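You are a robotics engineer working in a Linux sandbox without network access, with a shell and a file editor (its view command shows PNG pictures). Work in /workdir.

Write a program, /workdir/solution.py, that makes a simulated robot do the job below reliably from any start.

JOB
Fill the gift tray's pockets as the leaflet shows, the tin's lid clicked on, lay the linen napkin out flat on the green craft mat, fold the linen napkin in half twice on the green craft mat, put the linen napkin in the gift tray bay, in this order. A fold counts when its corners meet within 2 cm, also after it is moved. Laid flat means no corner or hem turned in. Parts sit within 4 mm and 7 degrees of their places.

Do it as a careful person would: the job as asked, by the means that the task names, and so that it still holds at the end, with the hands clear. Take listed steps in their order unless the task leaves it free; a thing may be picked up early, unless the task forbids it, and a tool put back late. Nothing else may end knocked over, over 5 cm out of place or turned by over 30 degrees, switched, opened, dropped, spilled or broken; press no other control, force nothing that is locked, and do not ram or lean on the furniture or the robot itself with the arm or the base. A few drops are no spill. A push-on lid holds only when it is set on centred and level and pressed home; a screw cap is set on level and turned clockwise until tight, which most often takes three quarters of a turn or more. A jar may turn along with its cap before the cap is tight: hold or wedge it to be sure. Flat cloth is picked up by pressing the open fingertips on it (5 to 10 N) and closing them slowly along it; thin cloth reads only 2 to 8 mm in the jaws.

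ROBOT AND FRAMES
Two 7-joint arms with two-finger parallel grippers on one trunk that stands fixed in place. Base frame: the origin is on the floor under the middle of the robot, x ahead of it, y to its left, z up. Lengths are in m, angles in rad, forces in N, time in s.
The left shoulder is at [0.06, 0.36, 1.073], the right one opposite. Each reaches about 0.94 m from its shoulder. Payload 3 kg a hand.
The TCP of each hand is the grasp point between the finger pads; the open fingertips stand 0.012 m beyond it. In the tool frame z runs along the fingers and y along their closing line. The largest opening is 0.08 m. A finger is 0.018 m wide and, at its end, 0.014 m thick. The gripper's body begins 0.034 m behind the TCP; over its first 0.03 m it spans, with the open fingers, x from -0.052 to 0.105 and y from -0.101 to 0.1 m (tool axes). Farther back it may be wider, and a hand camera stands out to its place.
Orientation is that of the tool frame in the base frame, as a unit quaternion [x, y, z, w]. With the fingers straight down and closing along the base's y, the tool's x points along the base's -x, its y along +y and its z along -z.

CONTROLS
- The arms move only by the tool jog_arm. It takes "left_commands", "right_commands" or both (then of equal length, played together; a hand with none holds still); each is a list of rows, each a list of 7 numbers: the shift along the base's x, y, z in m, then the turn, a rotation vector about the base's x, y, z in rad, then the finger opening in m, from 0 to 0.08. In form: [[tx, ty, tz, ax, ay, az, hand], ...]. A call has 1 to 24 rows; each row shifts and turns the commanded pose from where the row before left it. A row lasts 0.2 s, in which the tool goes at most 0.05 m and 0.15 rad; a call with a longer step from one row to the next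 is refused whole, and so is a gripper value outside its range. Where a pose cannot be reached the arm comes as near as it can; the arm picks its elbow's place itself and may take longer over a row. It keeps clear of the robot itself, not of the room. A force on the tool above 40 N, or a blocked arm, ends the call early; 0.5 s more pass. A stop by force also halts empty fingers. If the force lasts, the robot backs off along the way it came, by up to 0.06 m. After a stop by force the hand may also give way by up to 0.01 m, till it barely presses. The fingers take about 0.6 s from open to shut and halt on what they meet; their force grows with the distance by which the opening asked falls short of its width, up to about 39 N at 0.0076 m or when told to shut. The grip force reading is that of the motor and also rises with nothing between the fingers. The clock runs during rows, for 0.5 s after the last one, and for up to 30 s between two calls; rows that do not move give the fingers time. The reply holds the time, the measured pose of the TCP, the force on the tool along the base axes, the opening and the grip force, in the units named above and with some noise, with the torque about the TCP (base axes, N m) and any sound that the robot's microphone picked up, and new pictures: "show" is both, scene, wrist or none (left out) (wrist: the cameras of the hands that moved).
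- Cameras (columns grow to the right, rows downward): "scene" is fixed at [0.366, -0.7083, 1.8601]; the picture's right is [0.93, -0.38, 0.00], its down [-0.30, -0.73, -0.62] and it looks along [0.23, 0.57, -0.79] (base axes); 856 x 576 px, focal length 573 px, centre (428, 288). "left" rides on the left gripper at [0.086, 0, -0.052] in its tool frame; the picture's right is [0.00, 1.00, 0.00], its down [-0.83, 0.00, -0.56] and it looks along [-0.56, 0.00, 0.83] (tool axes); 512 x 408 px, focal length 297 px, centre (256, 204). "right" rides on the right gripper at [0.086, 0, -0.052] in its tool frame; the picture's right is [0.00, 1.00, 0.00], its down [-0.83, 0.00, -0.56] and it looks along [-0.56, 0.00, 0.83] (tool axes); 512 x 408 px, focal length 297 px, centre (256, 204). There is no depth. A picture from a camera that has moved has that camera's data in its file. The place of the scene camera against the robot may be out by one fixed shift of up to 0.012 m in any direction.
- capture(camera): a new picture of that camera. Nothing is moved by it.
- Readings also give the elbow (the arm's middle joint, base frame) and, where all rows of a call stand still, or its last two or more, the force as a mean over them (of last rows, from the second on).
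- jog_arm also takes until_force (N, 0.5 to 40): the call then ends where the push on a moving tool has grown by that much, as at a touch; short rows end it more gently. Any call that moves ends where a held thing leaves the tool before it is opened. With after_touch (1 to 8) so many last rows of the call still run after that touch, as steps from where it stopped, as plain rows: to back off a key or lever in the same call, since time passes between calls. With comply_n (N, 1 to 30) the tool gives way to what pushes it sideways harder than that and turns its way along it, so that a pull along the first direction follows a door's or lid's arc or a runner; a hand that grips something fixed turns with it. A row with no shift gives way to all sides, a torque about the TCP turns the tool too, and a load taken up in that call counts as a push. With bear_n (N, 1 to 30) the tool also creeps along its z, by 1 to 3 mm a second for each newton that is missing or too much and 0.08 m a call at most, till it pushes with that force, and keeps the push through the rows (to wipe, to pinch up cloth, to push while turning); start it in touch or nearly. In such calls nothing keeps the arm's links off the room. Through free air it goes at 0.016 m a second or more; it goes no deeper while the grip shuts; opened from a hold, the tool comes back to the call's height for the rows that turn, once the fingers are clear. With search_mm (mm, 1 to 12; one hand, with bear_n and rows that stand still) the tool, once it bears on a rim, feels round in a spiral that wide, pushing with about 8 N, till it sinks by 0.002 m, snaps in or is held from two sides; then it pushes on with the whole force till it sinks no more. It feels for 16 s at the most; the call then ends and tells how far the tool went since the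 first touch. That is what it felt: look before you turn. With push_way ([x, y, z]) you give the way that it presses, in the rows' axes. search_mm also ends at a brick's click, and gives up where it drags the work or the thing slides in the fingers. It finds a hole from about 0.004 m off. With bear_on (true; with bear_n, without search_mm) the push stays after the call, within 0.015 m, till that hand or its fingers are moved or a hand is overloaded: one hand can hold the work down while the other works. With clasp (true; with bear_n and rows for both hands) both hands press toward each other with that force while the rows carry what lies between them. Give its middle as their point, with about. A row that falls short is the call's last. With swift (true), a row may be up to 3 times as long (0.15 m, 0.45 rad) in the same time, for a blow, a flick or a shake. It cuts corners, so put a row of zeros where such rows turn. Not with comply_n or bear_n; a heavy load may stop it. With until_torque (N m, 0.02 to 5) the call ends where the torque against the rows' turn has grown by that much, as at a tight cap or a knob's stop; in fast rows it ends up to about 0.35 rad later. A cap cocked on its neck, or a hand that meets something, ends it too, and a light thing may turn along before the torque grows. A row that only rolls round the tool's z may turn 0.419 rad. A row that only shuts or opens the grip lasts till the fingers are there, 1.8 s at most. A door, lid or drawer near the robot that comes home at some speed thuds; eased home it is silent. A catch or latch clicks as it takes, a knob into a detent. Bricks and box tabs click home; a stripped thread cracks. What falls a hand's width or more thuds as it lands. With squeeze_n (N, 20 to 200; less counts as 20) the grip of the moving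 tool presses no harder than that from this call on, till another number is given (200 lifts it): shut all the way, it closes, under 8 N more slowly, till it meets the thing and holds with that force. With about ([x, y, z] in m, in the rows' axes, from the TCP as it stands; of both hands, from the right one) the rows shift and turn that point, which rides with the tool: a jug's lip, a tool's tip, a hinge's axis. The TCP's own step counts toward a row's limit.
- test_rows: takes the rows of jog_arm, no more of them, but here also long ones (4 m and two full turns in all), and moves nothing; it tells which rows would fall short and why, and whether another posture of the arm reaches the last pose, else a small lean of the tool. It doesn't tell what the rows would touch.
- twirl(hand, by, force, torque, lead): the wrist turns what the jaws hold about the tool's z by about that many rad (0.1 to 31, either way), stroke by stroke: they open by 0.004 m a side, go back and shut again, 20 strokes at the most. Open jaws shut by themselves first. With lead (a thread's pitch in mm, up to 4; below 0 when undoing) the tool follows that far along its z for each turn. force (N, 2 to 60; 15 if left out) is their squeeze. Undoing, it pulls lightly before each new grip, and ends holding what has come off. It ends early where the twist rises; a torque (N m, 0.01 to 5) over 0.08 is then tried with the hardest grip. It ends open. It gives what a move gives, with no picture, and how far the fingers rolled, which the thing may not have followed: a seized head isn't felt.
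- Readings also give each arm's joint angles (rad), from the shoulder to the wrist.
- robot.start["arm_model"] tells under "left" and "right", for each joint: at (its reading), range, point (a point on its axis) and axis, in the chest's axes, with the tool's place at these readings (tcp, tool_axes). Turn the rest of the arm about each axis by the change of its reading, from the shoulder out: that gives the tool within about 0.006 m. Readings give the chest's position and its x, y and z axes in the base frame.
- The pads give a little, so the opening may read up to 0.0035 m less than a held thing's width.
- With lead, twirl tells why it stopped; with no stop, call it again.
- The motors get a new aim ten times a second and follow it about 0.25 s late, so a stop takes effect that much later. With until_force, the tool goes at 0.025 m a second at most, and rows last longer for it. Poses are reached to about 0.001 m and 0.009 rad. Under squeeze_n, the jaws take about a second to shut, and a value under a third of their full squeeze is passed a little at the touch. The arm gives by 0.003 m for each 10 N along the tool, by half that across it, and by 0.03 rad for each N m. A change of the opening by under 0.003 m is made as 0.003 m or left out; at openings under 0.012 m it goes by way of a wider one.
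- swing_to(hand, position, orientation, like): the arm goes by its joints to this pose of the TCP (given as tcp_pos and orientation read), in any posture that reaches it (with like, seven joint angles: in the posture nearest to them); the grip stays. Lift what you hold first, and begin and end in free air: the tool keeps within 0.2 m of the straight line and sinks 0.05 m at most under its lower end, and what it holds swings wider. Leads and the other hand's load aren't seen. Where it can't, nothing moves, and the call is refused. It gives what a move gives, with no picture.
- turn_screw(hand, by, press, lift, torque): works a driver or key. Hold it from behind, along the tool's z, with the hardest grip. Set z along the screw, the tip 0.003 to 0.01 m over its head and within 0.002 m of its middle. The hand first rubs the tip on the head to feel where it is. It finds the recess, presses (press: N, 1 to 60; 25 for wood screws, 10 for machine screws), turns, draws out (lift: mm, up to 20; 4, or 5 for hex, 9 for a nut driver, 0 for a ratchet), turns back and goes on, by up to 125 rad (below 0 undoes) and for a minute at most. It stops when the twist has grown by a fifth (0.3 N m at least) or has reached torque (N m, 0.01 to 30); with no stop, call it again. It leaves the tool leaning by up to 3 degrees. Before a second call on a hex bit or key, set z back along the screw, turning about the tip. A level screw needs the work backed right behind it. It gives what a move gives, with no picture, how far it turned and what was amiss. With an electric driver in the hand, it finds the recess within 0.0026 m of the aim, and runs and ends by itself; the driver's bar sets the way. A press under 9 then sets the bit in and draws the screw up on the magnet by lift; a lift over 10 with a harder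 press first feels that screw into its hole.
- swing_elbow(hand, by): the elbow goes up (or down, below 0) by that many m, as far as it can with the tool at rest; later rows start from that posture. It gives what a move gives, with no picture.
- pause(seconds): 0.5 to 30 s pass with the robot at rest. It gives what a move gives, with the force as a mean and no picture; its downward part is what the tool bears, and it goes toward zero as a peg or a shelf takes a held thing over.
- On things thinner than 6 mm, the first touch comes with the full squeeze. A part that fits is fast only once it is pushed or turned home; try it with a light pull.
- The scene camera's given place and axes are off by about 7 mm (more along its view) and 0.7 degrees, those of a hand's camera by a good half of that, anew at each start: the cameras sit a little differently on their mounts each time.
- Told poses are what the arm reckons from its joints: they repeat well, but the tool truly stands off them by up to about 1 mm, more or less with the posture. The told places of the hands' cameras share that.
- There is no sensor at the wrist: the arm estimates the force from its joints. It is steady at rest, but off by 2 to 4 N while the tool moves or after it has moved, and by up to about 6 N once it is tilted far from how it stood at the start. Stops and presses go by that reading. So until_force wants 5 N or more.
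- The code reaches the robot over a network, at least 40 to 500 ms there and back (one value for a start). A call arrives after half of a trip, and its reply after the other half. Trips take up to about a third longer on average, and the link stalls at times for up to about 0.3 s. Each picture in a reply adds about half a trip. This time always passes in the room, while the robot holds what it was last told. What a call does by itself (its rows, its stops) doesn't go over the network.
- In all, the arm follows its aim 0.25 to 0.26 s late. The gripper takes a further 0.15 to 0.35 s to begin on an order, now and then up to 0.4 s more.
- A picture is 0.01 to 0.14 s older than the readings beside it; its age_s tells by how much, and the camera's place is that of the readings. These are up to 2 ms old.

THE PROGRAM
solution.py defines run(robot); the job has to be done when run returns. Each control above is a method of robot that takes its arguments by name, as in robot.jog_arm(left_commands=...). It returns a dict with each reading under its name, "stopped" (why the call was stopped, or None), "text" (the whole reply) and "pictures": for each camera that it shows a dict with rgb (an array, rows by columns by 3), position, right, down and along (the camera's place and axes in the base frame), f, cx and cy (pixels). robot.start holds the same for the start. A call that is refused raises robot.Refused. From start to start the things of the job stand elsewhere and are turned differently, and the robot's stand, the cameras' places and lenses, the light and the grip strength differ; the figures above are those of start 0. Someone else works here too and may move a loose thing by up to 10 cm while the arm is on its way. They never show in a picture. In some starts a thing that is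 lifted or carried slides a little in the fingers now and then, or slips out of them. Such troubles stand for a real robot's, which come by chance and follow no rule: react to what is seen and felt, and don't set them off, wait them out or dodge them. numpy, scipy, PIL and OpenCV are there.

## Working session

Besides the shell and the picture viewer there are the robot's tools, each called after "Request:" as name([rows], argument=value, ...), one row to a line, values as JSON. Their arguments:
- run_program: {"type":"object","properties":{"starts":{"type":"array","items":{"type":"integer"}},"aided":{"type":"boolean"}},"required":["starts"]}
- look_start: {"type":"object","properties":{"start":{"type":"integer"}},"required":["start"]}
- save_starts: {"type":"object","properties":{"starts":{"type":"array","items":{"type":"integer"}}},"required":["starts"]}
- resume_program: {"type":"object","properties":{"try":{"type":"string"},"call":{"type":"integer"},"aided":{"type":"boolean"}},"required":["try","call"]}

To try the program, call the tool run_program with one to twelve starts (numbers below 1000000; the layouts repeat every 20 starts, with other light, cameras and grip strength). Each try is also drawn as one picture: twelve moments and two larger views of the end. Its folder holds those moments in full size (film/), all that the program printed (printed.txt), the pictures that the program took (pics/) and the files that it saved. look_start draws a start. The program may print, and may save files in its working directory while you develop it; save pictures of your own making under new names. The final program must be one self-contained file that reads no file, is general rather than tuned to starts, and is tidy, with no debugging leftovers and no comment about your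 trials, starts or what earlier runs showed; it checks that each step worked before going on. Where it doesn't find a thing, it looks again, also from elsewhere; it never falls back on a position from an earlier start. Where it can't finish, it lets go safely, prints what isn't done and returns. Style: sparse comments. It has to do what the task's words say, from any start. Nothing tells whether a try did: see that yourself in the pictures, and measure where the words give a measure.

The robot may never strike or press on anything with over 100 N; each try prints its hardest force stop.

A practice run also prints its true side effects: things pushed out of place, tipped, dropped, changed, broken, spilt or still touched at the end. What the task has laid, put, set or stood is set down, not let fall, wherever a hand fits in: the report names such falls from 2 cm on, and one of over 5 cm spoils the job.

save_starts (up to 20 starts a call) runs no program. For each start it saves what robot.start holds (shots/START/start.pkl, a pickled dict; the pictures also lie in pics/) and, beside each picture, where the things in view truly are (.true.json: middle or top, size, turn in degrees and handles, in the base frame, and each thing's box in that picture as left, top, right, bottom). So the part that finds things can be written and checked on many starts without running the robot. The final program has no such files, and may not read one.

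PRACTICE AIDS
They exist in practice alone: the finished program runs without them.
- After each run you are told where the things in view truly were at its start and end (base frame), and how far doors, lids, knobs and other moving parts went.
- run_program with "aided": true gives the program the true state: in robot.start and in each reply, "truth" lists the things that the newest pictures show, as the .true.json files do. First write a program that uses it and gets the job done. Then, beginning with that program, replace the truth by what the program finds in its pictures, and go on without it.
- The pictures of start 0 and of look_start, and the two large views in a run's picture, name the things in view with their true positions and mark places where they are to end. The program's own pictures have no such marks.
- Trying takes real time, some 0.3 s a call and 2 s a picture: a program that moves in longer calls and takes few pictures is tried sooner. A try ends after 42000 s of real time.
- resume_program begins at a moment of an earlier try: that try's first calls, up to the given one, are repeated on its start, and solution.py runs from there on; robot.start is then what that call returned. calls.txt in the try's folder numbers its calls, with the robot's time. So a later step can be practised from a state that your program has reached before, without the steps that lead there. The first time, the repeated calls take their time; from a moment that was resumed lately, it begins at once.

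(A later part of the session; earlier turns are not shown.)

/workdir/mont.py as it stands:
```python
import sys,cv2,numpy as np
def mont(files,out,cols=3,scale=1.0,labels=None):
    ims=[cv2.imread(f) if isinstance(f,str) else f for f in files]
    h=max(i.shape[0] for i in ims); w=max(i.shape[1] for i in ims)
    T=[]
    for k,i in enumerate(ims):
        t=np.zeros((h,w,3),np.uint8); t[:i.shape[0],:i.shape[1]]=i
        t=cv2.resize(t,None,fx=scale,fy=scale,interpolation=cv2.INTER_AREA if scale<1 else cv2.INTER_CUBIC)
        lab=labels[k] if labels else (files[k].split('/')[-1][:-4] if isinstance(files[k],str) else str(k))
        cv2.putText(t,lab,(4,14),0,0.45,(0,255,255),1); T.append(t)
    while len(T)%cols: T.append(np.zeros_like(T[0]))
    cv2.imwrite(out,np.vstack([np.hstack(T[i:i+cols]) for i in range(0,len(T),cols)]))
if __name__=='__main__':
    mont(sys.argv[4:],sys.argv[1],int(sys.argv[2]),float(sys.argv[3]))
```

```bash
cd /workdir; cat an28.py; python3 an28.py '051*,053*'; cat z3.py z4.py tools.py | head -120; ls runs | tail -5
```

```text
import sys,re,glob,numpy as np
for r in sorted(sum([glob.glob('runs/'+x) for x in sys.argv[1].split(',')],[])):
    L=open(r+'/log.txt').read().splitlines(); tag=''; g=''
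    for l in L:
        if l.startswith('## '): tag=l[3:]
        if l.startswith('SHAPE o '): o=l
        if l.startswith('SHAPE o1 '): s=l
        if tag=='F1' and 'squeeze_n' in l: g=re.findall(r'g(0\.\d+)',l)
        if l.startswith('GAPS o1 '):
            c=np.array(eval(re.search(r'(\[\[.*\]\])',l)[1])); R=c[c[:,1]<0]; Lf=c[c[:,1]>0]
            print(r[5:].replace('_start','/'),re.sub(r' area [\d.]+| at \[.*?\]|SHAPE o |open | top.*','',o).replace(', ',','),g,'||',re.sub(r'SHAPE o1 | area.*','',s).replace(', ',','),l.split()[2:4],'R',(R[0]-R[1]).tolist(),'L',(Lf[0]-Lf[1]).tolist())
051/40 [331,330,336,330] skew 2 dent 4.7 blunt [2,5,2,1] 1.0 true [333,336,335,336] 0 z [1,1,1,1] ['0.002', '0.002'] || [336,169,337,166] skew 1 dent 2.5 blunt [2,4,3,1] ['4', 'True'] R [-1, -4, 1] L [4, -2, 0]
051/43 [332,337,336,332] skew 1 dent 3.5 blunt [2,3,3,1] 0.98 true [334,338,337,335] 4 z [0,0,2,1] ['0.0021', '0.002'] || [338,168,337,167] skew -3 dent 5.9 blunt [1,1,4,1] ['39', 'False'] R [32, -21, 10] L [-5, 4, -2]
051/44 [332,332,334,334] skew 7 dent 3.0 blunt [1,2,3,2] 0.98 true [335,338,336,334] 6 z [1,2,1,1] ['0.0023', '0.0023'] || [336,166,334,167] skew 2 dent 2.7 blunt [1,1,2,1] ['6', 'True'] R [3, -5, 2] L [5, -3, 2]
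051/45 [336,334,336,333] skew 4 dent 2.6 blunt [3,3,4,2] 1.0 true [335,338,335,337] 5 z [1,1,1,1] ['0.0022', '0.0024'] || [337,169,339,165] skew -1 dent 4.4 blunt [0,2,6,1] ['8', 'True'] R [2, -5, 1] L [6, -6, 0]
051/49 [328,330,336,333] skew 3 dent 8.5 blunt [1,6,5,1] 0.99 true [328,337,337,336] 3 z [1,1,1,1] ['0.0024', '0.002'] || [334,166,337,168] skew 3 dent 5.9 blunt [3,4,4,1] ['6', 'False'] R [1, -6, 1] L [2, -1, 0]
051/50 [332,327,334,329] skew 4 dent 5.6 blunt [3,2,4,0] 1.0 true [331,336,336,333] 6 z [1,2,1,1] ['0.0025', '0.0023'] || [333,166,337,167] skew 1 dent 4.1 blunt [1,1,5,2] ['9', 'True'] R [-1, -9, 2] L [5, -2, 0]
051/51 [332,331,337,329] skew -2 dent 4.2 blunt [2,3,2,1] 1.0 true [333,337,337,332] -2 z [1,1,1,2] ['0.0021', '0.0021'] || [335,167,337,164] skew -1 dent 4.4 blunt [0,3,3,1] ['7', 'True'] R [2, -4, 0] L [7, -1, 0]
051/54 [334,336,334,332] skew 7 dent 2.7 blunt [1,3,2,1] 1.0 true [336,336,336,334] 6 z [1,1,1,2] ['0.0033', '0.0022'] || [335,169,343,166] skew 3 dent 4.4 blunt [2,5,6,1] ['7', 'True'] R [-1, 5, 0] L [-5, 5, 0]
053/60 [331,335,334,333] skew 6 dent 2.8 blunt [1,3,2,3] 0.98 true [333,338,336,330] 4 z [1,1,1,1] ['0.0023', '0.0023'] || [332,175,339,148] skew 1 dent 6.9 blunt [7,8,8,3] ['13', 'False'] R [7, 6, 1] L [4, 13, 1]
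053/60 [330,333,333,332] skew -1 dent 3.3 blunt [1,1,0,2] 1.0 true [333,336,336,335] 0 z [2,1,3,2] ['0.0023', '0.0024'] || [329,167,336,167] skew 1 dent 4.4 blunt [2,6,1,1] ['3', 'True'] R [0, 1, 0] L [2, 1, 3]
053/61 [334,327,334,333] skew 0 dent 6.9 blunt [3,3,2,4] 0.99 true [329,336,335,334] -4 z [1,1,3,3] ['0.0025', '0.0022'] || [332,165,334,166] skew -1 dent 4.0 blunt [2,4,2,1] ['6', 'True'] R [2, -6, 0] L [-6, -2, -2]
053/63 [333,330,332,328] skew -5 dent 4.4 blunt [3,3,0,1] 0.98 true [333,336,335,334] -6 z [1,-1,1,1] ['0.0021', '0.0023'] || [328,170,346,160] skew -17 dent 23.9 blunt [3,5,31,4] ['19', 'False'] R [-3, -14, 0] L [-5, 19, -4]
053/64 [332,328,336,332] skew -1 dent 6.2 blunt [3,2,1,1] 1.0 true [331,336,335,333] 3 z [2,1,9,1] ['0.0019', '0.0024'] || [323,168,340,165] skew -13 dent 15.6 blunt [1,1,18,3] ['23', 'False'] R [0, -5, 0] L [10, 19, -9]
053/64 [328,325,332,331] skew -6 dent 6.5 blunt [0,3,2,5] 0.98 true [327,332,337,327] -20 z [1,1,2,10] ['0.0024', '0.0024'] || [329,167,338,166] skew -7 dent 4.6 blunt [1,6,2,4] ['10', 'True'] R [0, -1, -1] L [7, 7, 2]
053/65 [334,337,338,334] skew 2 dent 3.7 blunt [2,5,1,3] 1.0 true [335,337,336,331] -1 z [1,1,6,1] ['0.002', '0.002'] || [336,170,336,164] skew -3 dent 4.3 blunt [2,5,1,3] ['8', 'True'] R [3, -1, 0] L [-4, 0, -7]
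053/66 [333,332,337,330] skew 5 dent 6.8 blunt [5,3,3,3] 0.98 true [324,338,337,336] 5 z [4,1,1,1] ['0.002', '0.0026'] || [334,165,341,171] skew -17 dent 15.2 blunt [4,3,18,5] ['33', 'False'] R [5, 7, 1] L [29, -17, 0]
053/68 [329,332,336,335] skew 5 dent 4.6 blunt [2,3,3,1] 0.98 true [331,338,338,331] 4 z [1,1,1,2] ['0.0019', '0.0022'] || [334,172,339,155] skew -6 dent 6.1 blunt [6,3,6,1] ['18', 'False'] R [4, 1, 1] L [4, 12, 13]
053/69 [331,333,332,333] skew 5 dent 4.3 blunt [3,1,5,1] 1.0 true [335,337,336,329] 9 z [1,1,1,1] ['0.0032', '0.0022'] || [332,168,339,167] skew -8 dent 5.4 blunt [3,3,6,1] ['8', 'True'] R [4, -8, 0] L [4, -4, -1]
053/70 [329,334,338,330] skew 6 dent 5.6 blunt [1,3,4,3] 1.0 true [326,334,337,334] 5 z [6,1,1,1] ['0.0034', '0.0023'] || [333,167,341,168] skew -9 dent 13.5 blunt [4,4,16,3] ['33', 'False'] R [6, 9, 4] L [-29, 16, 0]
053/71 [333,332,335,335] skew 4 dent 2.5 blunt [1,1,3,2] 1.0 true [334,336,336,337] 4 z [1,1,1,1] ['0.0053', '0.0021'] || [336,166,339,168] skew 0 dent 7.9 blunt [12,5,7,2] ['11', 'False'] R [-6, -10, 0] L [8, -7, 0]
053/71 [329,324,332,332] skew -3 dent 6.5 blunt [4,1,1,1] 0.98 true [327,333,336,336] -3 z [1,1,1,1] ['0.0037', '0.0025'] || [332,166,334,168] skew -5 dent 5.4 blunt [1,4,2,1] ['7', 'True'] R [-1, 7, 0] L [4, 2, 1]
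053/73 [333,337,334,333] skew 2 dent 2.8 blunt [2,2,0,3] 1.0 true [331,337,338,332] -7 z [1,3,1,10] ['0.0023', '0.0023'] || [334,170,338,166] skew 0 dent 4.6 blunt [2,3,4,1] ['9', 'True'] R [1, -5, 1] L [9, 1, 0]
053/74 [332,333,335,332] skew 7 dent 4.0 blunt [4,3,4,2] 0.98 true [333,334,335,331] 5 z [1,1,1,1] ['0.0022', '0.0019'] || [333,167,337,167] skew 5 dent 5.4 blunt [1,6,6,1] ['6', 'True'] R [2, -6, 0] L [5, -2, 0]
import sys
from tools import *
# usage: z3.py run:call,run:call ... scale cols
F=[];L=[]
for it in sys.argv[1].split(','):
    r,c=it.split(':'); r=sorted(glob.glob('runs/'+r))[-1]
    P=pics(r)
    for c in c.split('+'):
        p=min(P,key=lambda p:abs(p['call']-int(c))); F.append(p['file']); L.append(f"{r.split('start')[-1]} {p['tag']} #{p['call']}{p['cam'][0]}")
mont(F,'v/a.png',int(sys.argv[3]),float(sys.argv[2]),L)
import sys
from tools import *
# for each run and each lay: last B sight, the close-ups of the take, the lay pictures and the first survey
F=[];L=[]
for it in sys.argv[1].split(','):
    r,k=(it.split(':')+['0'])[:2]; r=sorted(glob.glob('runs/'+r))[-1]; P=pics(r)
    idx=[i for i,p in enumerate(P) if p['tag']=='lay' and P[i-1]['tag']!='lay'][int(k)]
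    for j in (-5,-2,-1,0,1,3):
        p=P[idx+j]; F.append(p['file']); L.append(f"{r.split('start')[-1]} {p['tag']} #{p['call']}{p['cam'][0]}")
mont(F,'v/a.png',6,float(sys.argv[2]),L)
import json,glob,os,sys,pickle,cv2,numpy as np
from mont import mont
np.set_printoptions(precision=4,suppress=True,linewidth=200)
def loadpic(png):
    p=json.load(open(png[:-4]+'.json')); p['rgb']=cv2.imread(png)[:,:,::-1].copy(); p['file']=png; return p
def pics(run):
    files=sorted([f for f in glob.glob(run+'/pics/*.png') if not os.path.basename(f).startswith('000_')],key=lambda f:int(os.path.basename(f).split('_')[0]))
    meta=[json.loads(l) for l in open(run+'/pics.jsonl')] if os.path.exists(run+'/pics.jsonl') else []
    files=files[len(files)-len(meta):] if meta else files
    return [dict(m,file=f) for f,m in zip(files,meta)]
def load(mods):
    g={}
    src=''.join(open(f'/workdir/src/{m}.py').read() for m in mods)
    g.update(log=lambda *a:None,tag=lambda s:None,dump=lambda *a,**k:None)
    exec(compile(src,'src','exec'),g); return g
def sheet(runs,tags,out,cols=None,scale=0.5,cams=('left','right')):
    F=[];L=[]
    for r in runs:
        for p in pics(r):
            if p['cam'] in cams and (tags is None or any(p['tag']==t or (t.endswith('*') and p['tag'].startswith(t[:-1])) for t in tags)):
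                F.append(p['file']);L.append(f"{r.split('start')[-1]} {p['tag']} #{p['call']}{p['cam'][0]}")
    mont(F,out,cols or 6,scale,L)
if __name__=='__main__':
    runs=sorted(sum([glob.glob('runs/'+x) for x in sys.argv[1].split(',')],[]),key=lambda r:(r.split('_')[0],int(''.join(c for c in r.split('start')[-1].split('_')[0] if c.isdigit()) or 0)))
    sheet(runs,None if sys.argv[2]=='all' else sys.argv[2].split(','),'v/a.png',int(sys.argv[3]),float(sys.argv[4]))
053_start69
053_start70
053_start71
053_start73
053_start74
```

```bash
cd /workdir; python3 tools.py '053_start60,053_start63,053_start64,053_start66,053_start68,053_start70' F1,o1 5 0.62; python3 - <<'E'
from PIL import Image
print(Image.open('/workdir/v/a.png').size)
E
```

```text
(1585, 2024)
```

View /workdir/v/a.png

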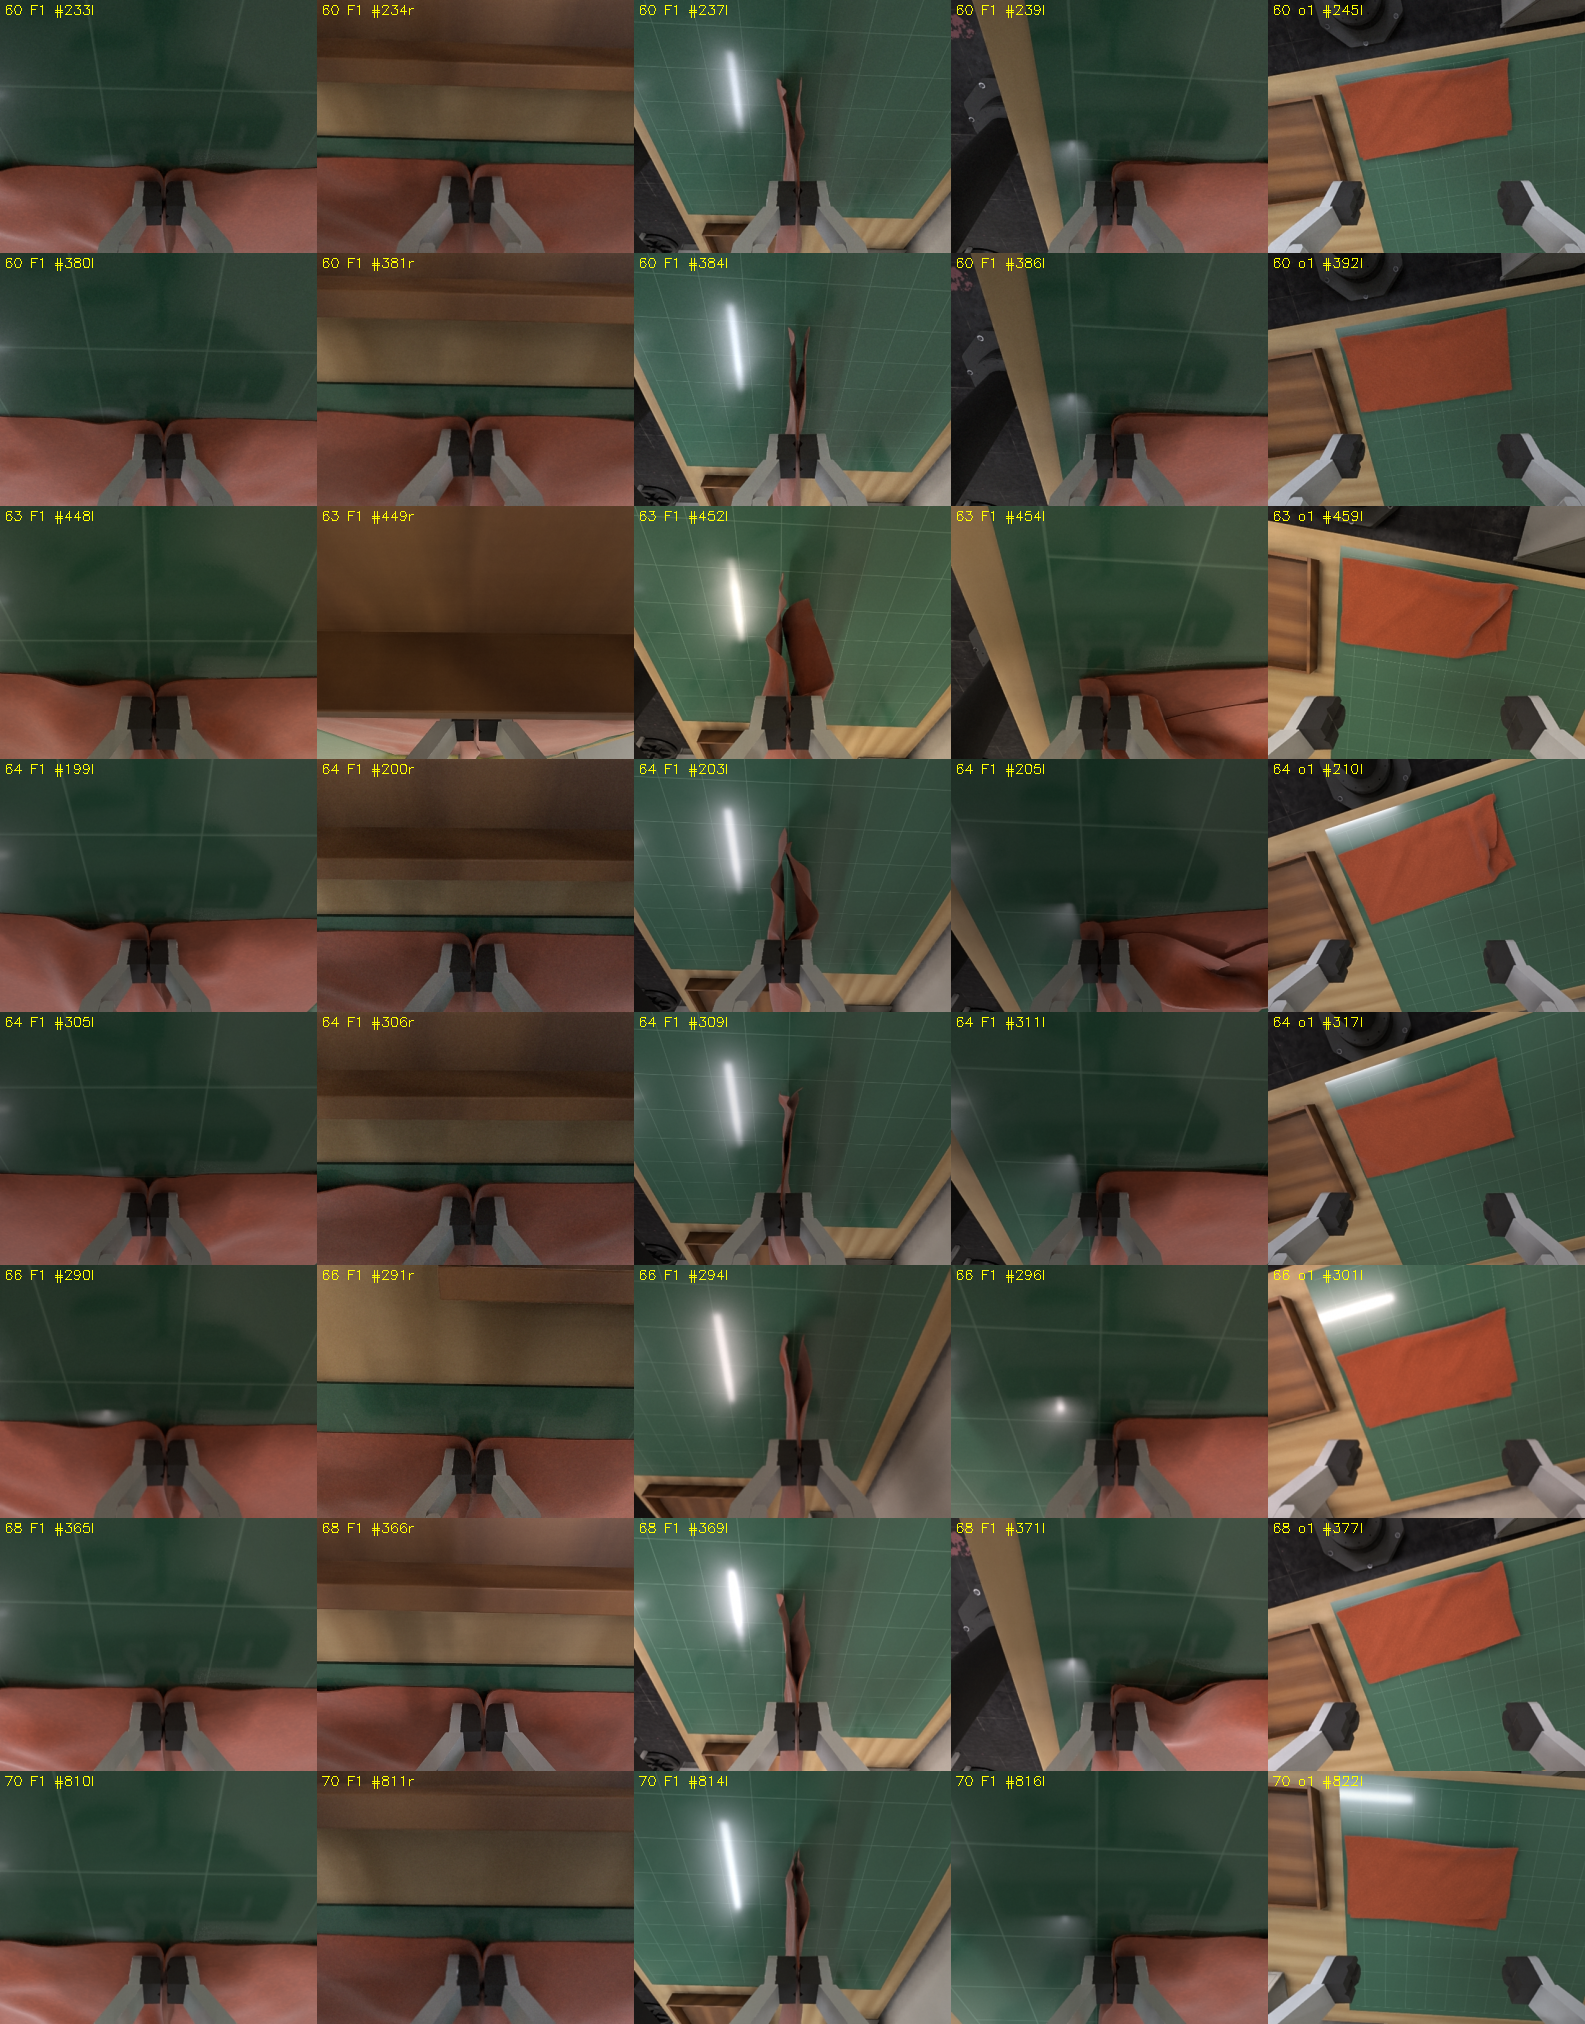

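```bash
cd /workdir; grep -n "def first_fold" -A12 src/cloth_v[5-9].py | grep -i "hold(" ; python3 an28.py '04*,050*' | cut -c1-20,60-260 | sed 's/true.*||/||/' ; python3 tools.py '053_start61,053_start65,053_start69,053_start71,053_start73,053_start74,051_start43,051_start45' F1,o1 5 0.5
```

```text
src/cloth_v5.py-424-        self.drape(Hold(self.rig), crease, -heading(self.mat.yaw), self.mat.yaw + SQUARE, V["b1"], 0.003)
src/cloth_v6.py-452-        self.drape(Hold(self.rig), crease, -heading(self.mat.yaw), self.mat.yaw + SQUARE, V["b1"], 0.003)
src/cloth_v7.py-462-        self.drape(Hold(self.rig), crease, -heading(self.mat.yaw), self.mat.yaw + SQUARE, V["b1"], 0.003)
src/cloth_v8.py-515-        self.drape(Hold(self.rig), crease, way, self.mat.yaw + SQUARE, V["b1"], 0.003)
src/cloth_v9.py-526-        self.drape(Hold(self.rig), crease, way, self.mat.yaw + SQUARE, V["b1"], 0.003)
```

View /workdir/v/a.png

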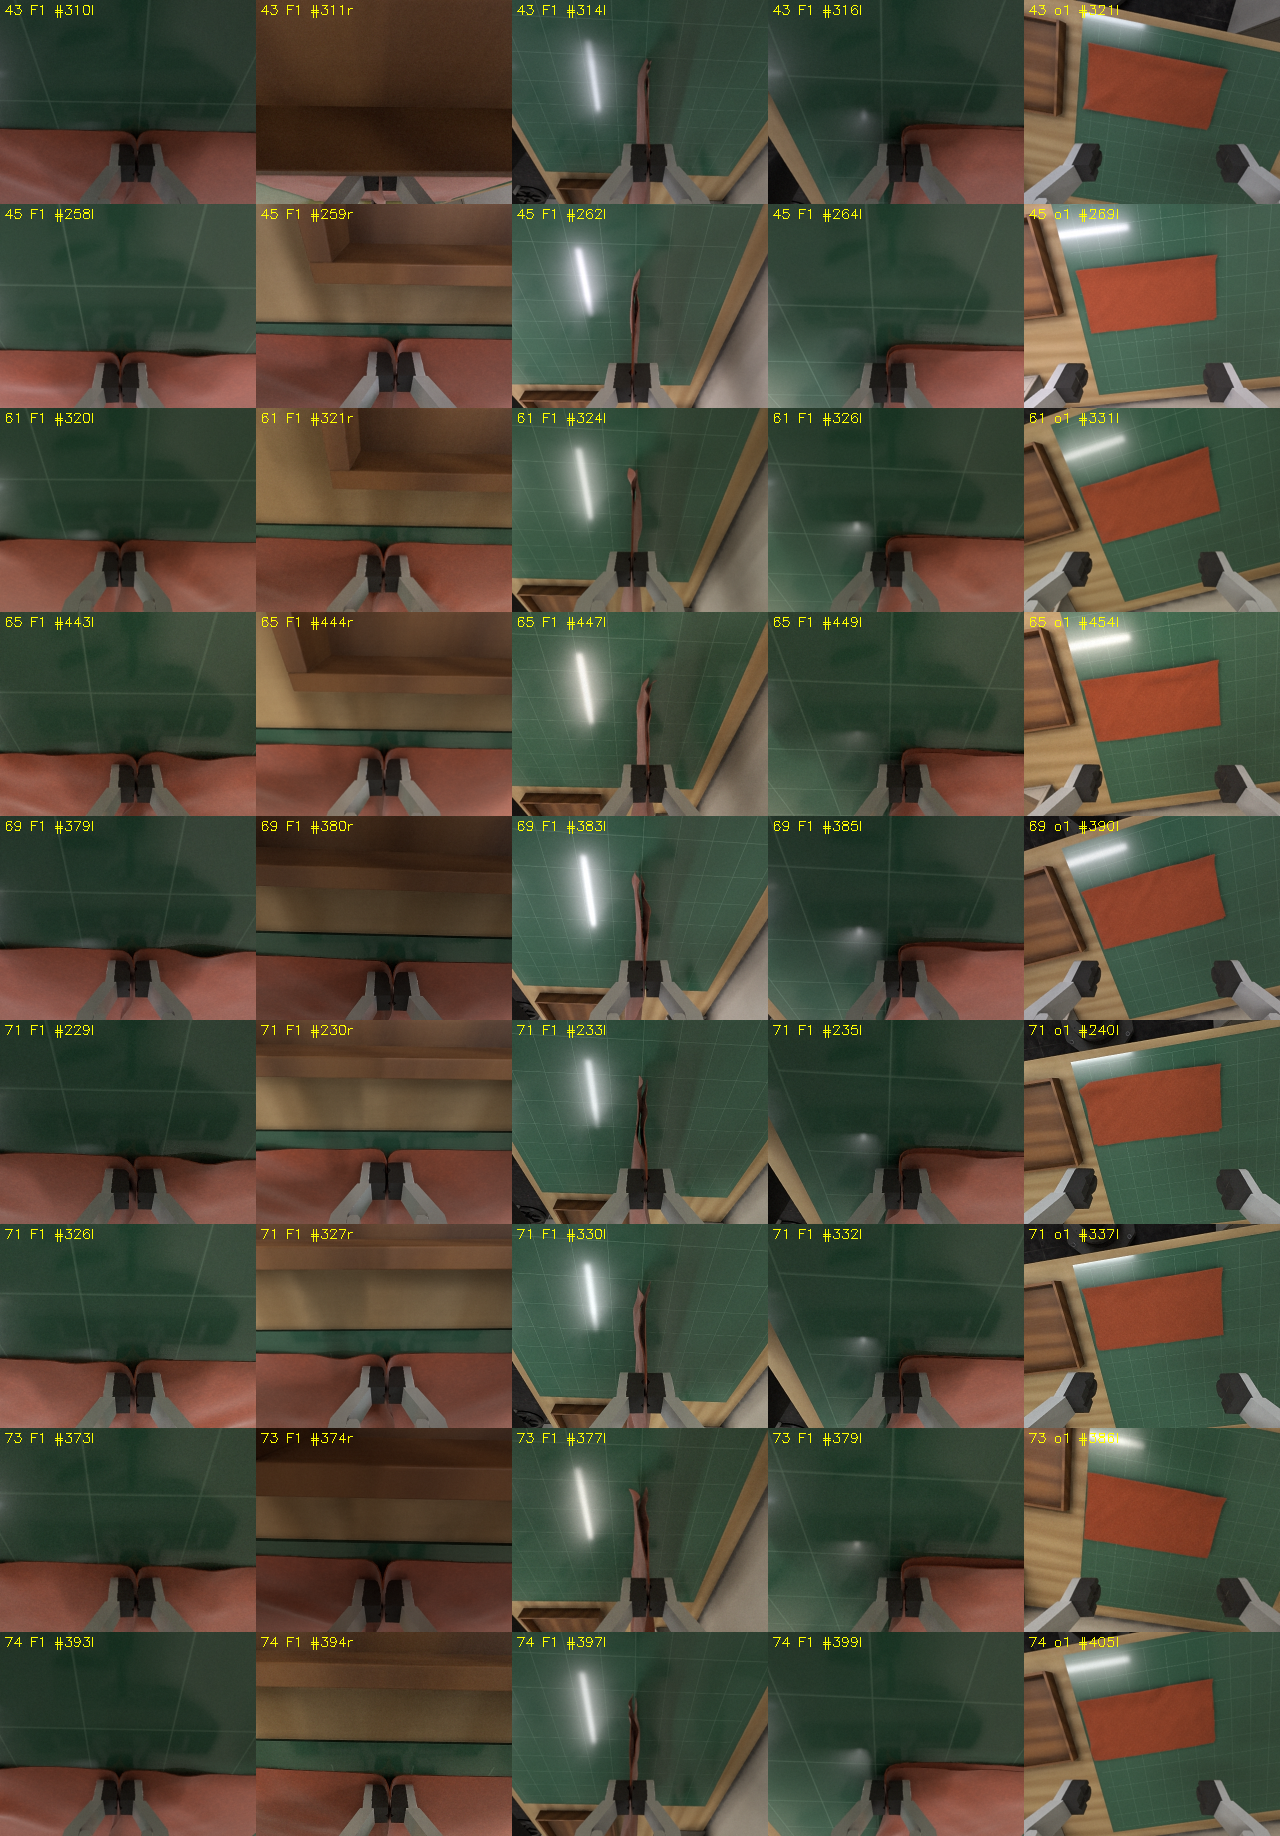

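```bash
cd /workdir; grep -n "def drape" -A22 src/cloth_v9.py; grep -n "def first_fold" -A16 src/cloth_v9.py; ls runs | cut -c1-3 | uniq -c | tail -14; for r in runs/04[4-9]* runs/050*; do grep -h "GAPS o1 \|GAPS F1\|gaps o1" $r/log.txt | cut -c1-24 | tr '\n' ';'; done; echo; sed -n 1,140p src/core.py
```

```text
500:    def drape(self, hold, crease, way, angle, bite, thick):
501-        """Lays the doubled cloth down behind its crease and lets the crease tip over."""
502-        rig, hang = self.rig, (SIDE - bite) / 2
503-        self.draw(hold, crease - way * bite / 2, way, angle,
504-                  [(-hang - 0.05, hang + 0.03), (-hang - 0.005, hang - 0.02), (-0.075, 0.075), (-0.025, 0.03), (0, thick + 0.004)], 0.03)
505-        rig.look("left")  #DBG
506-        rig.travel({h: (rig.aim[h][0] + at(way * 0.012, 0.002), None, 0.03) for h in hold.yaws} | {"rows": 4})
507-        rig.travel({h: self.lifted(h, 0.012, way * 0.04) for h in hold.yaws} | {"pace": 0.015},
508-                   {h: self.lifted(h, 0.1, way * 0.04) for h in hold.yaws})
509-
510-    def expect(self, shape, length, width, dent, blunt):
511-        dbg_gaps(shape.is_oblong(length, width, dent, blunt))  #DBG
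512-        if dbg_lenient(): return shape  #DBG
513-        if not shape.is_oblong(length, width, dent, blunt):
514-            raise Trouble("the napkin's corners do not meet")
515-        return shape
516-
517-    def first_fold(self, shape):
518-        """Both hands lift the napkin by the middles of its side hems."""
519-        tag("F1")  #DBG
520-        ends = {"right": shape.quad[:2].mean(0), "left": shape.quad[2:].mean(0)}
521-        line, way = unit(ends["left"] - ends["right"]), -heading(self.mat.yaw)
522-        self.pinch(*(side_pinch(h, ends[h] - FLANK[h] * line * V["in1"] + 0.0015 * way, -FLANK[h] * line, V["b1"]) for h in HANDS[::-1]), above=0.04)
517:    def first_fold(self, shape):
518-        """Both hands lift the napkin by the middles of its side hems."""
519-        tag("F1")  #DBG
520-        ends = {"right": shape.quad[:2].mean(0), "left": shape.quad[2:].mean(0)}
521-        line, way = unit(ends["left"] - ends["right"]), -heading(self.mat.yaw)
522-        self.pinch(*(side_pinch(h, ends[h] - FLANK[h] * line * V["in1"] + 0.0015 * way, -FLANK[h] * line, V["b1"]) for h in HANDS[::-1]), above=0.04)
523-        self.check(*HANDS)
524-        self.stage = "folded"
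525-        crease = self.place.world([max(0.04, 0.42 - self.place.centre[0]), 0.18])
526-        self.drape(Hold(self.rig), crease, way, self.mat.yaw + SQUARE, V["b1"], 0.003)
527-        self.park()
528-        tag("o1")  #DBG
529-        return self.expect(self.survey(crease - way * 0.085, 0.38, MAT + 0.003), (0.161, 0.173), (0.326, 0.344), 0.007, 0.0085)
530-
531-    def turn_strip(self, shape):
532-        """Turns the strip on the mat till it points at the robot, its crease to the right."""
533-        tag("R")  #DBG
      1 040
      1 041
      1 042
      1 043
      1 044
      1 045
      1 046
      1 047
      1 048
      1 049
      1 050
     12 051
     12 052
     12 053

"""Packs the gift tray, then lays out, folds and stows the napkin."""
import contextlib
import itertools

import cv2
import numpy as np
from scipy import ndimage
from scipy.optimize import least_squares
from scipy.spatial.transform import Rotation as Rot

HANDS = ("left", "right")
BENCH = 0.74
TIPS = 0.012
OPEN = 0.08
SQUARE = np.pi / 2
DOWN = Rot.from_quat([0, 1, 0, 0])
UP = np.array([0.0, 0.0, 1.0])
CAMERA_AT = np.array([0.086, 0.0, -0.052])
SHOULDER = {"left": np.array([0.06, 0.36, 1.073]), "right": np.array([0.06, -0.36, 1.073])}
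norm = np.linalg.norm


class Trouble(Exception):
    """A step did not work."""


SETBACKS = Trouble, ValueError, cv2.error


# ---------------------------------------------------------------- geometry

def unit(v):
    v = np.asarray(v, float)
    return v / max(norm(v), 1e-12)


def heading(angle):
    return np.array([np.cos(angle), np.sin(angle)])


def bearing(v):
    return float(np.arctan2(v[1], v[0]))


def across(v):
    return np.array([-v[1], v[0]])


def wrap(angle, period=2 * np.pi):
    return (angle + period / 2) % period - period / 2


def at(xy, z):
    return np.array([xy[0], xy[1], z], float)


def upright(yaw=0.0, lean=0.0):
    """Fingers down, the camera behind the heading yaw, fingertips swung ahead by lean."""
    return Rot.from_euler("z", yaw) * Rot.from_euler("y", -lean) * DOWN


def radial(hand, xy):
    return bearing(np.asarray(xy)[:2] - SHOULDER[hand][:2])


def stretch(hand, pos, rot):
    """Distance from the shoulder to the wrist."""
    z = rot.apply(UP)
    v = np.asarray(pos) - 0.207 * z - SHOULDER[hand]
    axial = v @ z
    return float(np.hypot(axial, norm(v - axial * z) - 0.088))


def wrist_room(hand, xy, yaw):
    """Angle left to the nearer stop of the last joint; yaw is not wrapped."""
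    turn = (yaw - radial(hand, xy)) * (1 if hand == "left" else -1)
    return min(2.07 - turn, turn + 3.64)


def reaching(hand, pos, wanted):
    """The orientation nearest to the wanted one that the arm reaches comfortably."""
    side = at(across(heading(radial(hand, pos))), 0.0)
    tried = []
    for lean in sorted(np.radians(np.arange(-30, 76, 2)), key=abs):
        tried.append(Rot.from_rotvec(-lean * side) * wanted)
        if 0.27 <= stretch(hand, pos, tried[-1]) <= 0.69:
            return tried[-1]
    return min(tried, key=lambda rot: abs(stretch(hand, pos, rot) - 0.5))


def easy_yaw(hand, xy, yaw, period=np.pi, turn=0.0):
    """The equivalent yaw that suits the wrist best, also after a further turn."""
    return min((yaw + k * period for k in range(-4, 5)), key=lambda y: abs(y + turn / 2 - radial(hand, xy))
               + 30 * max(0.0, 0.3 - min(wrist_room(hand, xy, y), wrist_room(hand, xy, y + turn))))


class View:
    """A picture with the pose of its camera."""

    def __init__(self, picture, mount=None, opening=OPEN):
        self.rgb = np.asarray(picture["rgb"])
        self.light = np.log(cv2.GaussianBlur(self.rgb.astype(np.float32), (0, 0), 0.7) + 4)
        self.told = np.array(picture["position"], float), Rot.from_matrix(
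            np.array([picture["right"], picture["down"], picture["along"]], float).T).as_matrix()
        self.f, self.centre = picture["f"], np.array([picture["cx"], picture["cy"]]) - 0.5
        self.size = self.rgb.shape[1::-1]
        self.opening, self.clear = opening, self.unhidden(opening)
        self.correct(np.zeros(6) if mount is None else mount)

    def unhidden(self, opening):
        """One where neither the hand's own fingers nor the picture's border are near."""
        mask = np.zeros(self.size[::-1], np.uint8)
        mask[3:-3, 3:-3] = 1
        axes = np.array([[0, 1, 0], [-0.829, 0, -0.559], [-0.559, 0, 0.829]])
        for side in (-1, 1):
            box = np.array([[x, side * (opening / 2 + y), z] for x in (-0.013, 0.013) for y, z in
                            ((-0.002, 0.014), (0.018, 0.014), (-0.002, -0.034), (0.036, -0.034))])
            q = (box - CAMERA_AT) @ axes.T
            cv2.fillConvexPoly(mask, cv2.convexHull(np.int32(q[:, :2] / q[:, 2:] * self.f + self.centre)), 0)
        return np.float32(mask)

    def correct(self, mount):
        pos, axes = self.told
        self.pos = pos + axes @ mount[:3]
        self.axes = axes @ Rot.from_rotvec(mount[3:]).as_matrix()

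    def project(self, points):
        q = (np.asarray(points, float) - self.pos) @ self.axes
        return q[..., :2] / np.maximum(q[..., 2:], 1e-4) * self.f + self.centre

    def ray(self, pixels):
        q = (np.asarray(pixels, float) - self.centre) / self.f
        return np.concatenate([q, np.ones_like(q[..., :1])], -1) @ self.axes.T

    def on_plane(self, pixels, z):
        d = self.ray(pixels)
        return self.pos + d * (z - self.pos[2]) / np.minimum(d[..., 2:], -1e-6)

    def sample(self, image, pixels):
        p = np.asarray(pixels, np.float32)
```

```bash
cd /workdir; for s in 63 64 74; do awk '/^## F1/{f=1} /^## o1/{if(f)exit} f' runs/053_start$s/log.txt | sed 's/ q\[[^]]*\]//g' | cut -c1-260; done
```

```text
## F1
444 t865.5 w5015 jog  L [0.587, 0.601, 0.8137] F[0.3, -0.4, 0.8] g0.0505 0.0N
445 t868.9 w5020 jog  R [0.5745, 0.2252, 0.8148] F[1.3, -1.2, -0.2] g0.0507 0.1N
446 t870.6 w5023 jog  L [0.5869, 0.5614, 0.7722] F[0.3, 0.1, 0.1] g0.0505 0.0N R [0.5751, 0.2657, 0.7731] F[-0.3, -1.3, -0.2] g0.0507 0.1N
447 t874.2 w5041 jog {'squeeze_n': 200} L [0.5872, 0.5624, 0.7553] F[-0.9, 0.1, 5.8] g0.0021 30.0N R [0.5736, 0.2663, 0.7578] F[-1.0, -1.2, 3.9] g0.0023 4.7N
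448 pic left [[0.72, 0.245, 0.741], [0.428, 0.251, 0.743], [0.439, 0.588, 0.743], [0.723, 0.582, 0.743]] 0.88 0.761
449 pic right [[0.72, 0.245, 0.741], [0.428, 0.251, 0.743], [0.439, 0.588, 0.743], [0.723, 0.582, 0.743]] 0.88 0.761
450 t877.1 w5060 jog  L [0.5867, 0.563, 0.7797] F[-0.3, -0.6, -1.2] g0.0021 29.7N R [0.5724, 0.2661, 0.7827] F[0.2, 0.1, -1.1] g0.0023 4.9N
DRAW [[0.214, 0.162], [0.169, 0.162], [0.097, 0.162], [0.047, 0.162], [0.022, 0.162]]
451 t880.2 w5079 jog  L [0.6487, 0.5843, 0.9255] F[-0.8, 1.1, 0.3] g0.0021 30.1N R [0.6482, 0.2869, 0.9256] F[0.3, -1.2, -1.4] g0.0023 5.3N
452 pic left [[0.68, 0.274, 0.768], [0.661, 0.28, 0.764], [0.639, 0.607, 0.771], [0.668, 0.582, 0.78]] 0.12 0.931
453 t884.0 w5105 jog  L [0.4564, 0.5831, 0.7608] F[0.0, -1.0, 1.1] g0.0021 29.8N R [0.4567, 0.2858, 0.7614] F[0.0, -1.5, -0.8] g0.0023 5.0N
454 pic left [[0.606, 0.265, 0.743], [0.609, 0.279, 0.743], [0.575, 0.615, 0.743], [0.579, 0.597, 0.747]] 0.48 0.766
455 t886.4 w5118 jog  L [0.4457, 0.5837, 0.7622] F[-0.2, -0.2, -1.1] g0.03 0.0N R [0.4449, 0.2862, 0.7628] F[-0.6, 0.6, -2.8] g0.0302 0.1N
456 t889.2 w5128 jog  L [0.4057, 0.604, 0.863] F[-0.1, -0.9, -0.3] g0.03 0.0N R [0.4057, 0.2653, 0.8624] F[0.6, -1.2, 0.0] g0.0302 0.2N
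457 t892.5 w5132 jog  R [0.4006, -0.2512, 1.0188] F[-0.7, 0.8, -0.6] g0.0302 0.0N
## F1
195 t305.7 w1892 jog  L [0.5626, 0.3743, 0.8138] F[-0.7, -0.4, 1.2] g0.051 0.0N
196 t308.7 w1900 jog  R [0.5502, -0.0082, 0.8136] F[-0.6, 0.7, -1.5] g0.0507 0.1N
197 t309.9 w1904 jog  L [0.5622, 0.3341, 0.7714] F[0.1, 0.4, 1.2] g0.051 0.1N R [0.5507, 0.0315, 0.7723] F[-0.3, 0.7, 0.3] g0.0507 0.1N
198 t313.0 w1937 jog {'squeeze_n': 200} L [0.5629, 0.3331, 0.7557] F[-0.4, 0.0, 4.9] g0.0019 38.1N R [0.5523, 0.0323, 0.7557] F[-0.6, 1.6, 4.8] g0.0024 5.8N
199 pic left [[0.696, 0.017, 0.743], [0.402, 0.026, 0.744], [0.415, 0.363, 0.743], [0.696, 0.353, 0.751]] 0.87 0.759
200 pic right [[0.696, 0.017, 0.743], [0.402, 0.026, 0.744], [0.415, 0.363, 0.743], [0.696, 0.353, 0.751]] 0.87 0.759
201 t314.4 w1954 jog  L [0.5626, 0.3327, 0.7804] F[-1.1, 0.0, 0.3] g0.0019 38.0N R [0.5526, 0.032, 0.7798] F[0.4, -0.4, -1.2] g0.0022 5.7N
DRAW [[0.25, 0.162], [0.205, 0.162], [0.133, 0.162], [0.083, 0.162], [0.058, 0.162]]
202 t317.2 w1975 jog  L [0.6368, 0.3308, 0.9267] F[-2.0, 0.1, -0.5] g0.0019 37.7N R [0.637, 0.0295, 0.9255] F[0.3, -0.5, -1.3] g0.0022 5.8N
203 pic left [[0.64, 0.023, 0.761], [0.631, 0.023, 0.761], [0.631, 0.356, 0.767], [0.64, 0.347, 0.785]] 0.11 0.929
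204 t320.1 w2001 jog  L [0.4444, 0.3307, 0.7604] F[0.0, -0.9, 1.6] g0.0019 37.9N R [0.4454, 0.0293, 0.7612] F[-0.2, 1.1, -0.5] g0.0022 5.5N
205 pic left [[0.597, 0.022, 0.743], [0.596, 0.026, 0.743], [0.565, 0.364, 0.743], [0.556, 0.341, 0.753]] 0.46 0.767
206 t321.5 w2017 jog  L [0.4329, 0.3302, 0.7627] F[-0.8, 1.8, 0.6] g0.03 0.1N R [0.4332, 0.0286, 0.7625] F[-0.7, 0.4, -0.6] g0.0303 0.1N
207 t323.8 w2032 jog  L [0.3944, 0.3504, 0.8621] F[-2.1, -0.9, 2.1] g0.03 0.0N R [0.3937, 0.0097, 0.8625] F[-1.5, 0.6, 0.0] g0.0303 0.0N
208 t326.8 w2039 jog  R [0.4015, -0.501, 1.0198] F[0.0, 1.4, 0.2] g0.0303 0.0N
## F1
389 t574.3 w4118 jog  L [0.5039, 0.4915, 0.8128] F[-1.2, -0.7, 0.1] g0.0511 0.1N
390 t578.1 w4127 jog  R [0.4978, 0.1099, 0.8139] F[3.8, -1.0, 1.4] g0.0507 0.0N
391 t580.0 w4132 jog  L [0.5035, 0.4518, 0.7712] F[-0.4, -0.8, 0.8] g0.0511 0.1N R [0.497, 0.1505, 0.7721] F[3.3, -1.8, 3.4] g0.0507 0.1N
392 t583.7 w4162 jog {'squeeze_n': 200} L [0.5046, 0.4521, 0.7557] F[-0.1, 0.5, 6.0] g0.0022 5.0N R [0.4981, 0.1503, 0.7555] F[2.0, -0.9, 2.8] g0.0019 35.9N
393 pic left [[0.642, 0.128, 0.743], [0.649, 0.463, 0.743], [0.357, 0.47, 0.743], [0.352, 0.137, 0.743]] 0.9 0.77
394 pic right [[0.642, 0.128, 0.743], [0.649, 0.463, 0.743], [0.357, 0.47, 0.743], [0.352, 0.137, 0.743]] 0.9 0.77
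395 t585.3 w4177 jog  L [0.504, 0.4521, 0.7807] F[-0.9, 0.0, -0.5] g0.0022 4.7N R [0.4988, 0.1502, 0.7801] F[0.2, -0.7, 0.6] g0.0019 35.7N
DRAW [[0.304, 0.162], [0.259, 0.162], [0.187, 0.162], [0.137, 0.162], [0.112, 0.162]]
396 t588.1 w4202 jog  L [0.6374, 0.4359, 0.9259] F[-0.4, 1.1, -1.3] g0.0022 5.3N R [0.6374, 0.1333, 0.926] F[-1.3, -2.3, 1.7] g0.0019 35.8N
397 pic left [[0.64, 0.114, 0.764], [0.636, 0.448, 0.761], [0.633, 0.453, 0.763], [0.627, 0.121, 0.763]] 0.07 0.93
398 t591.2 w4231 jog  L [0.4445, 0.4361, 0.7609] F[0.7, 0.7, -1.6] g0.0022 4.3N R [0.4452, 0.1351, 0.7611] F[1.8, -2.3, 3.8] g0.0019 36.0N
399 pic left [[0.595, 0.115, 0.743], [0.596, 0.451, 0.743], [0.591, 0.454, 0.743], [0.593, 0.121, 0.743]] 0.49 0.765
400 t592.8 w4243 jog  L [0.433, 0.4363, 0.7636] F[0.3, -0.3, 0.3] g0.0303 0.1N R [0.4334, 0.1343, 0.763] F[2.3, 1.1, 1.7] g0.03 0.0N
401 t595.2 w4252 jog  L [0.3939, 0.4567, 0.8631] F[1.3, -1.1, -1.4] g0.0303 0.0N R [0.3935, 0.1152, 0.8626] F[-0.2, -1.4, 0.2] g0.03 0.0N
402 t598.3 w4258 jog  R [0.4002, -0.3986, 1.019] F[1.8, -0.3, -0.8] g0.03 0.0N
```

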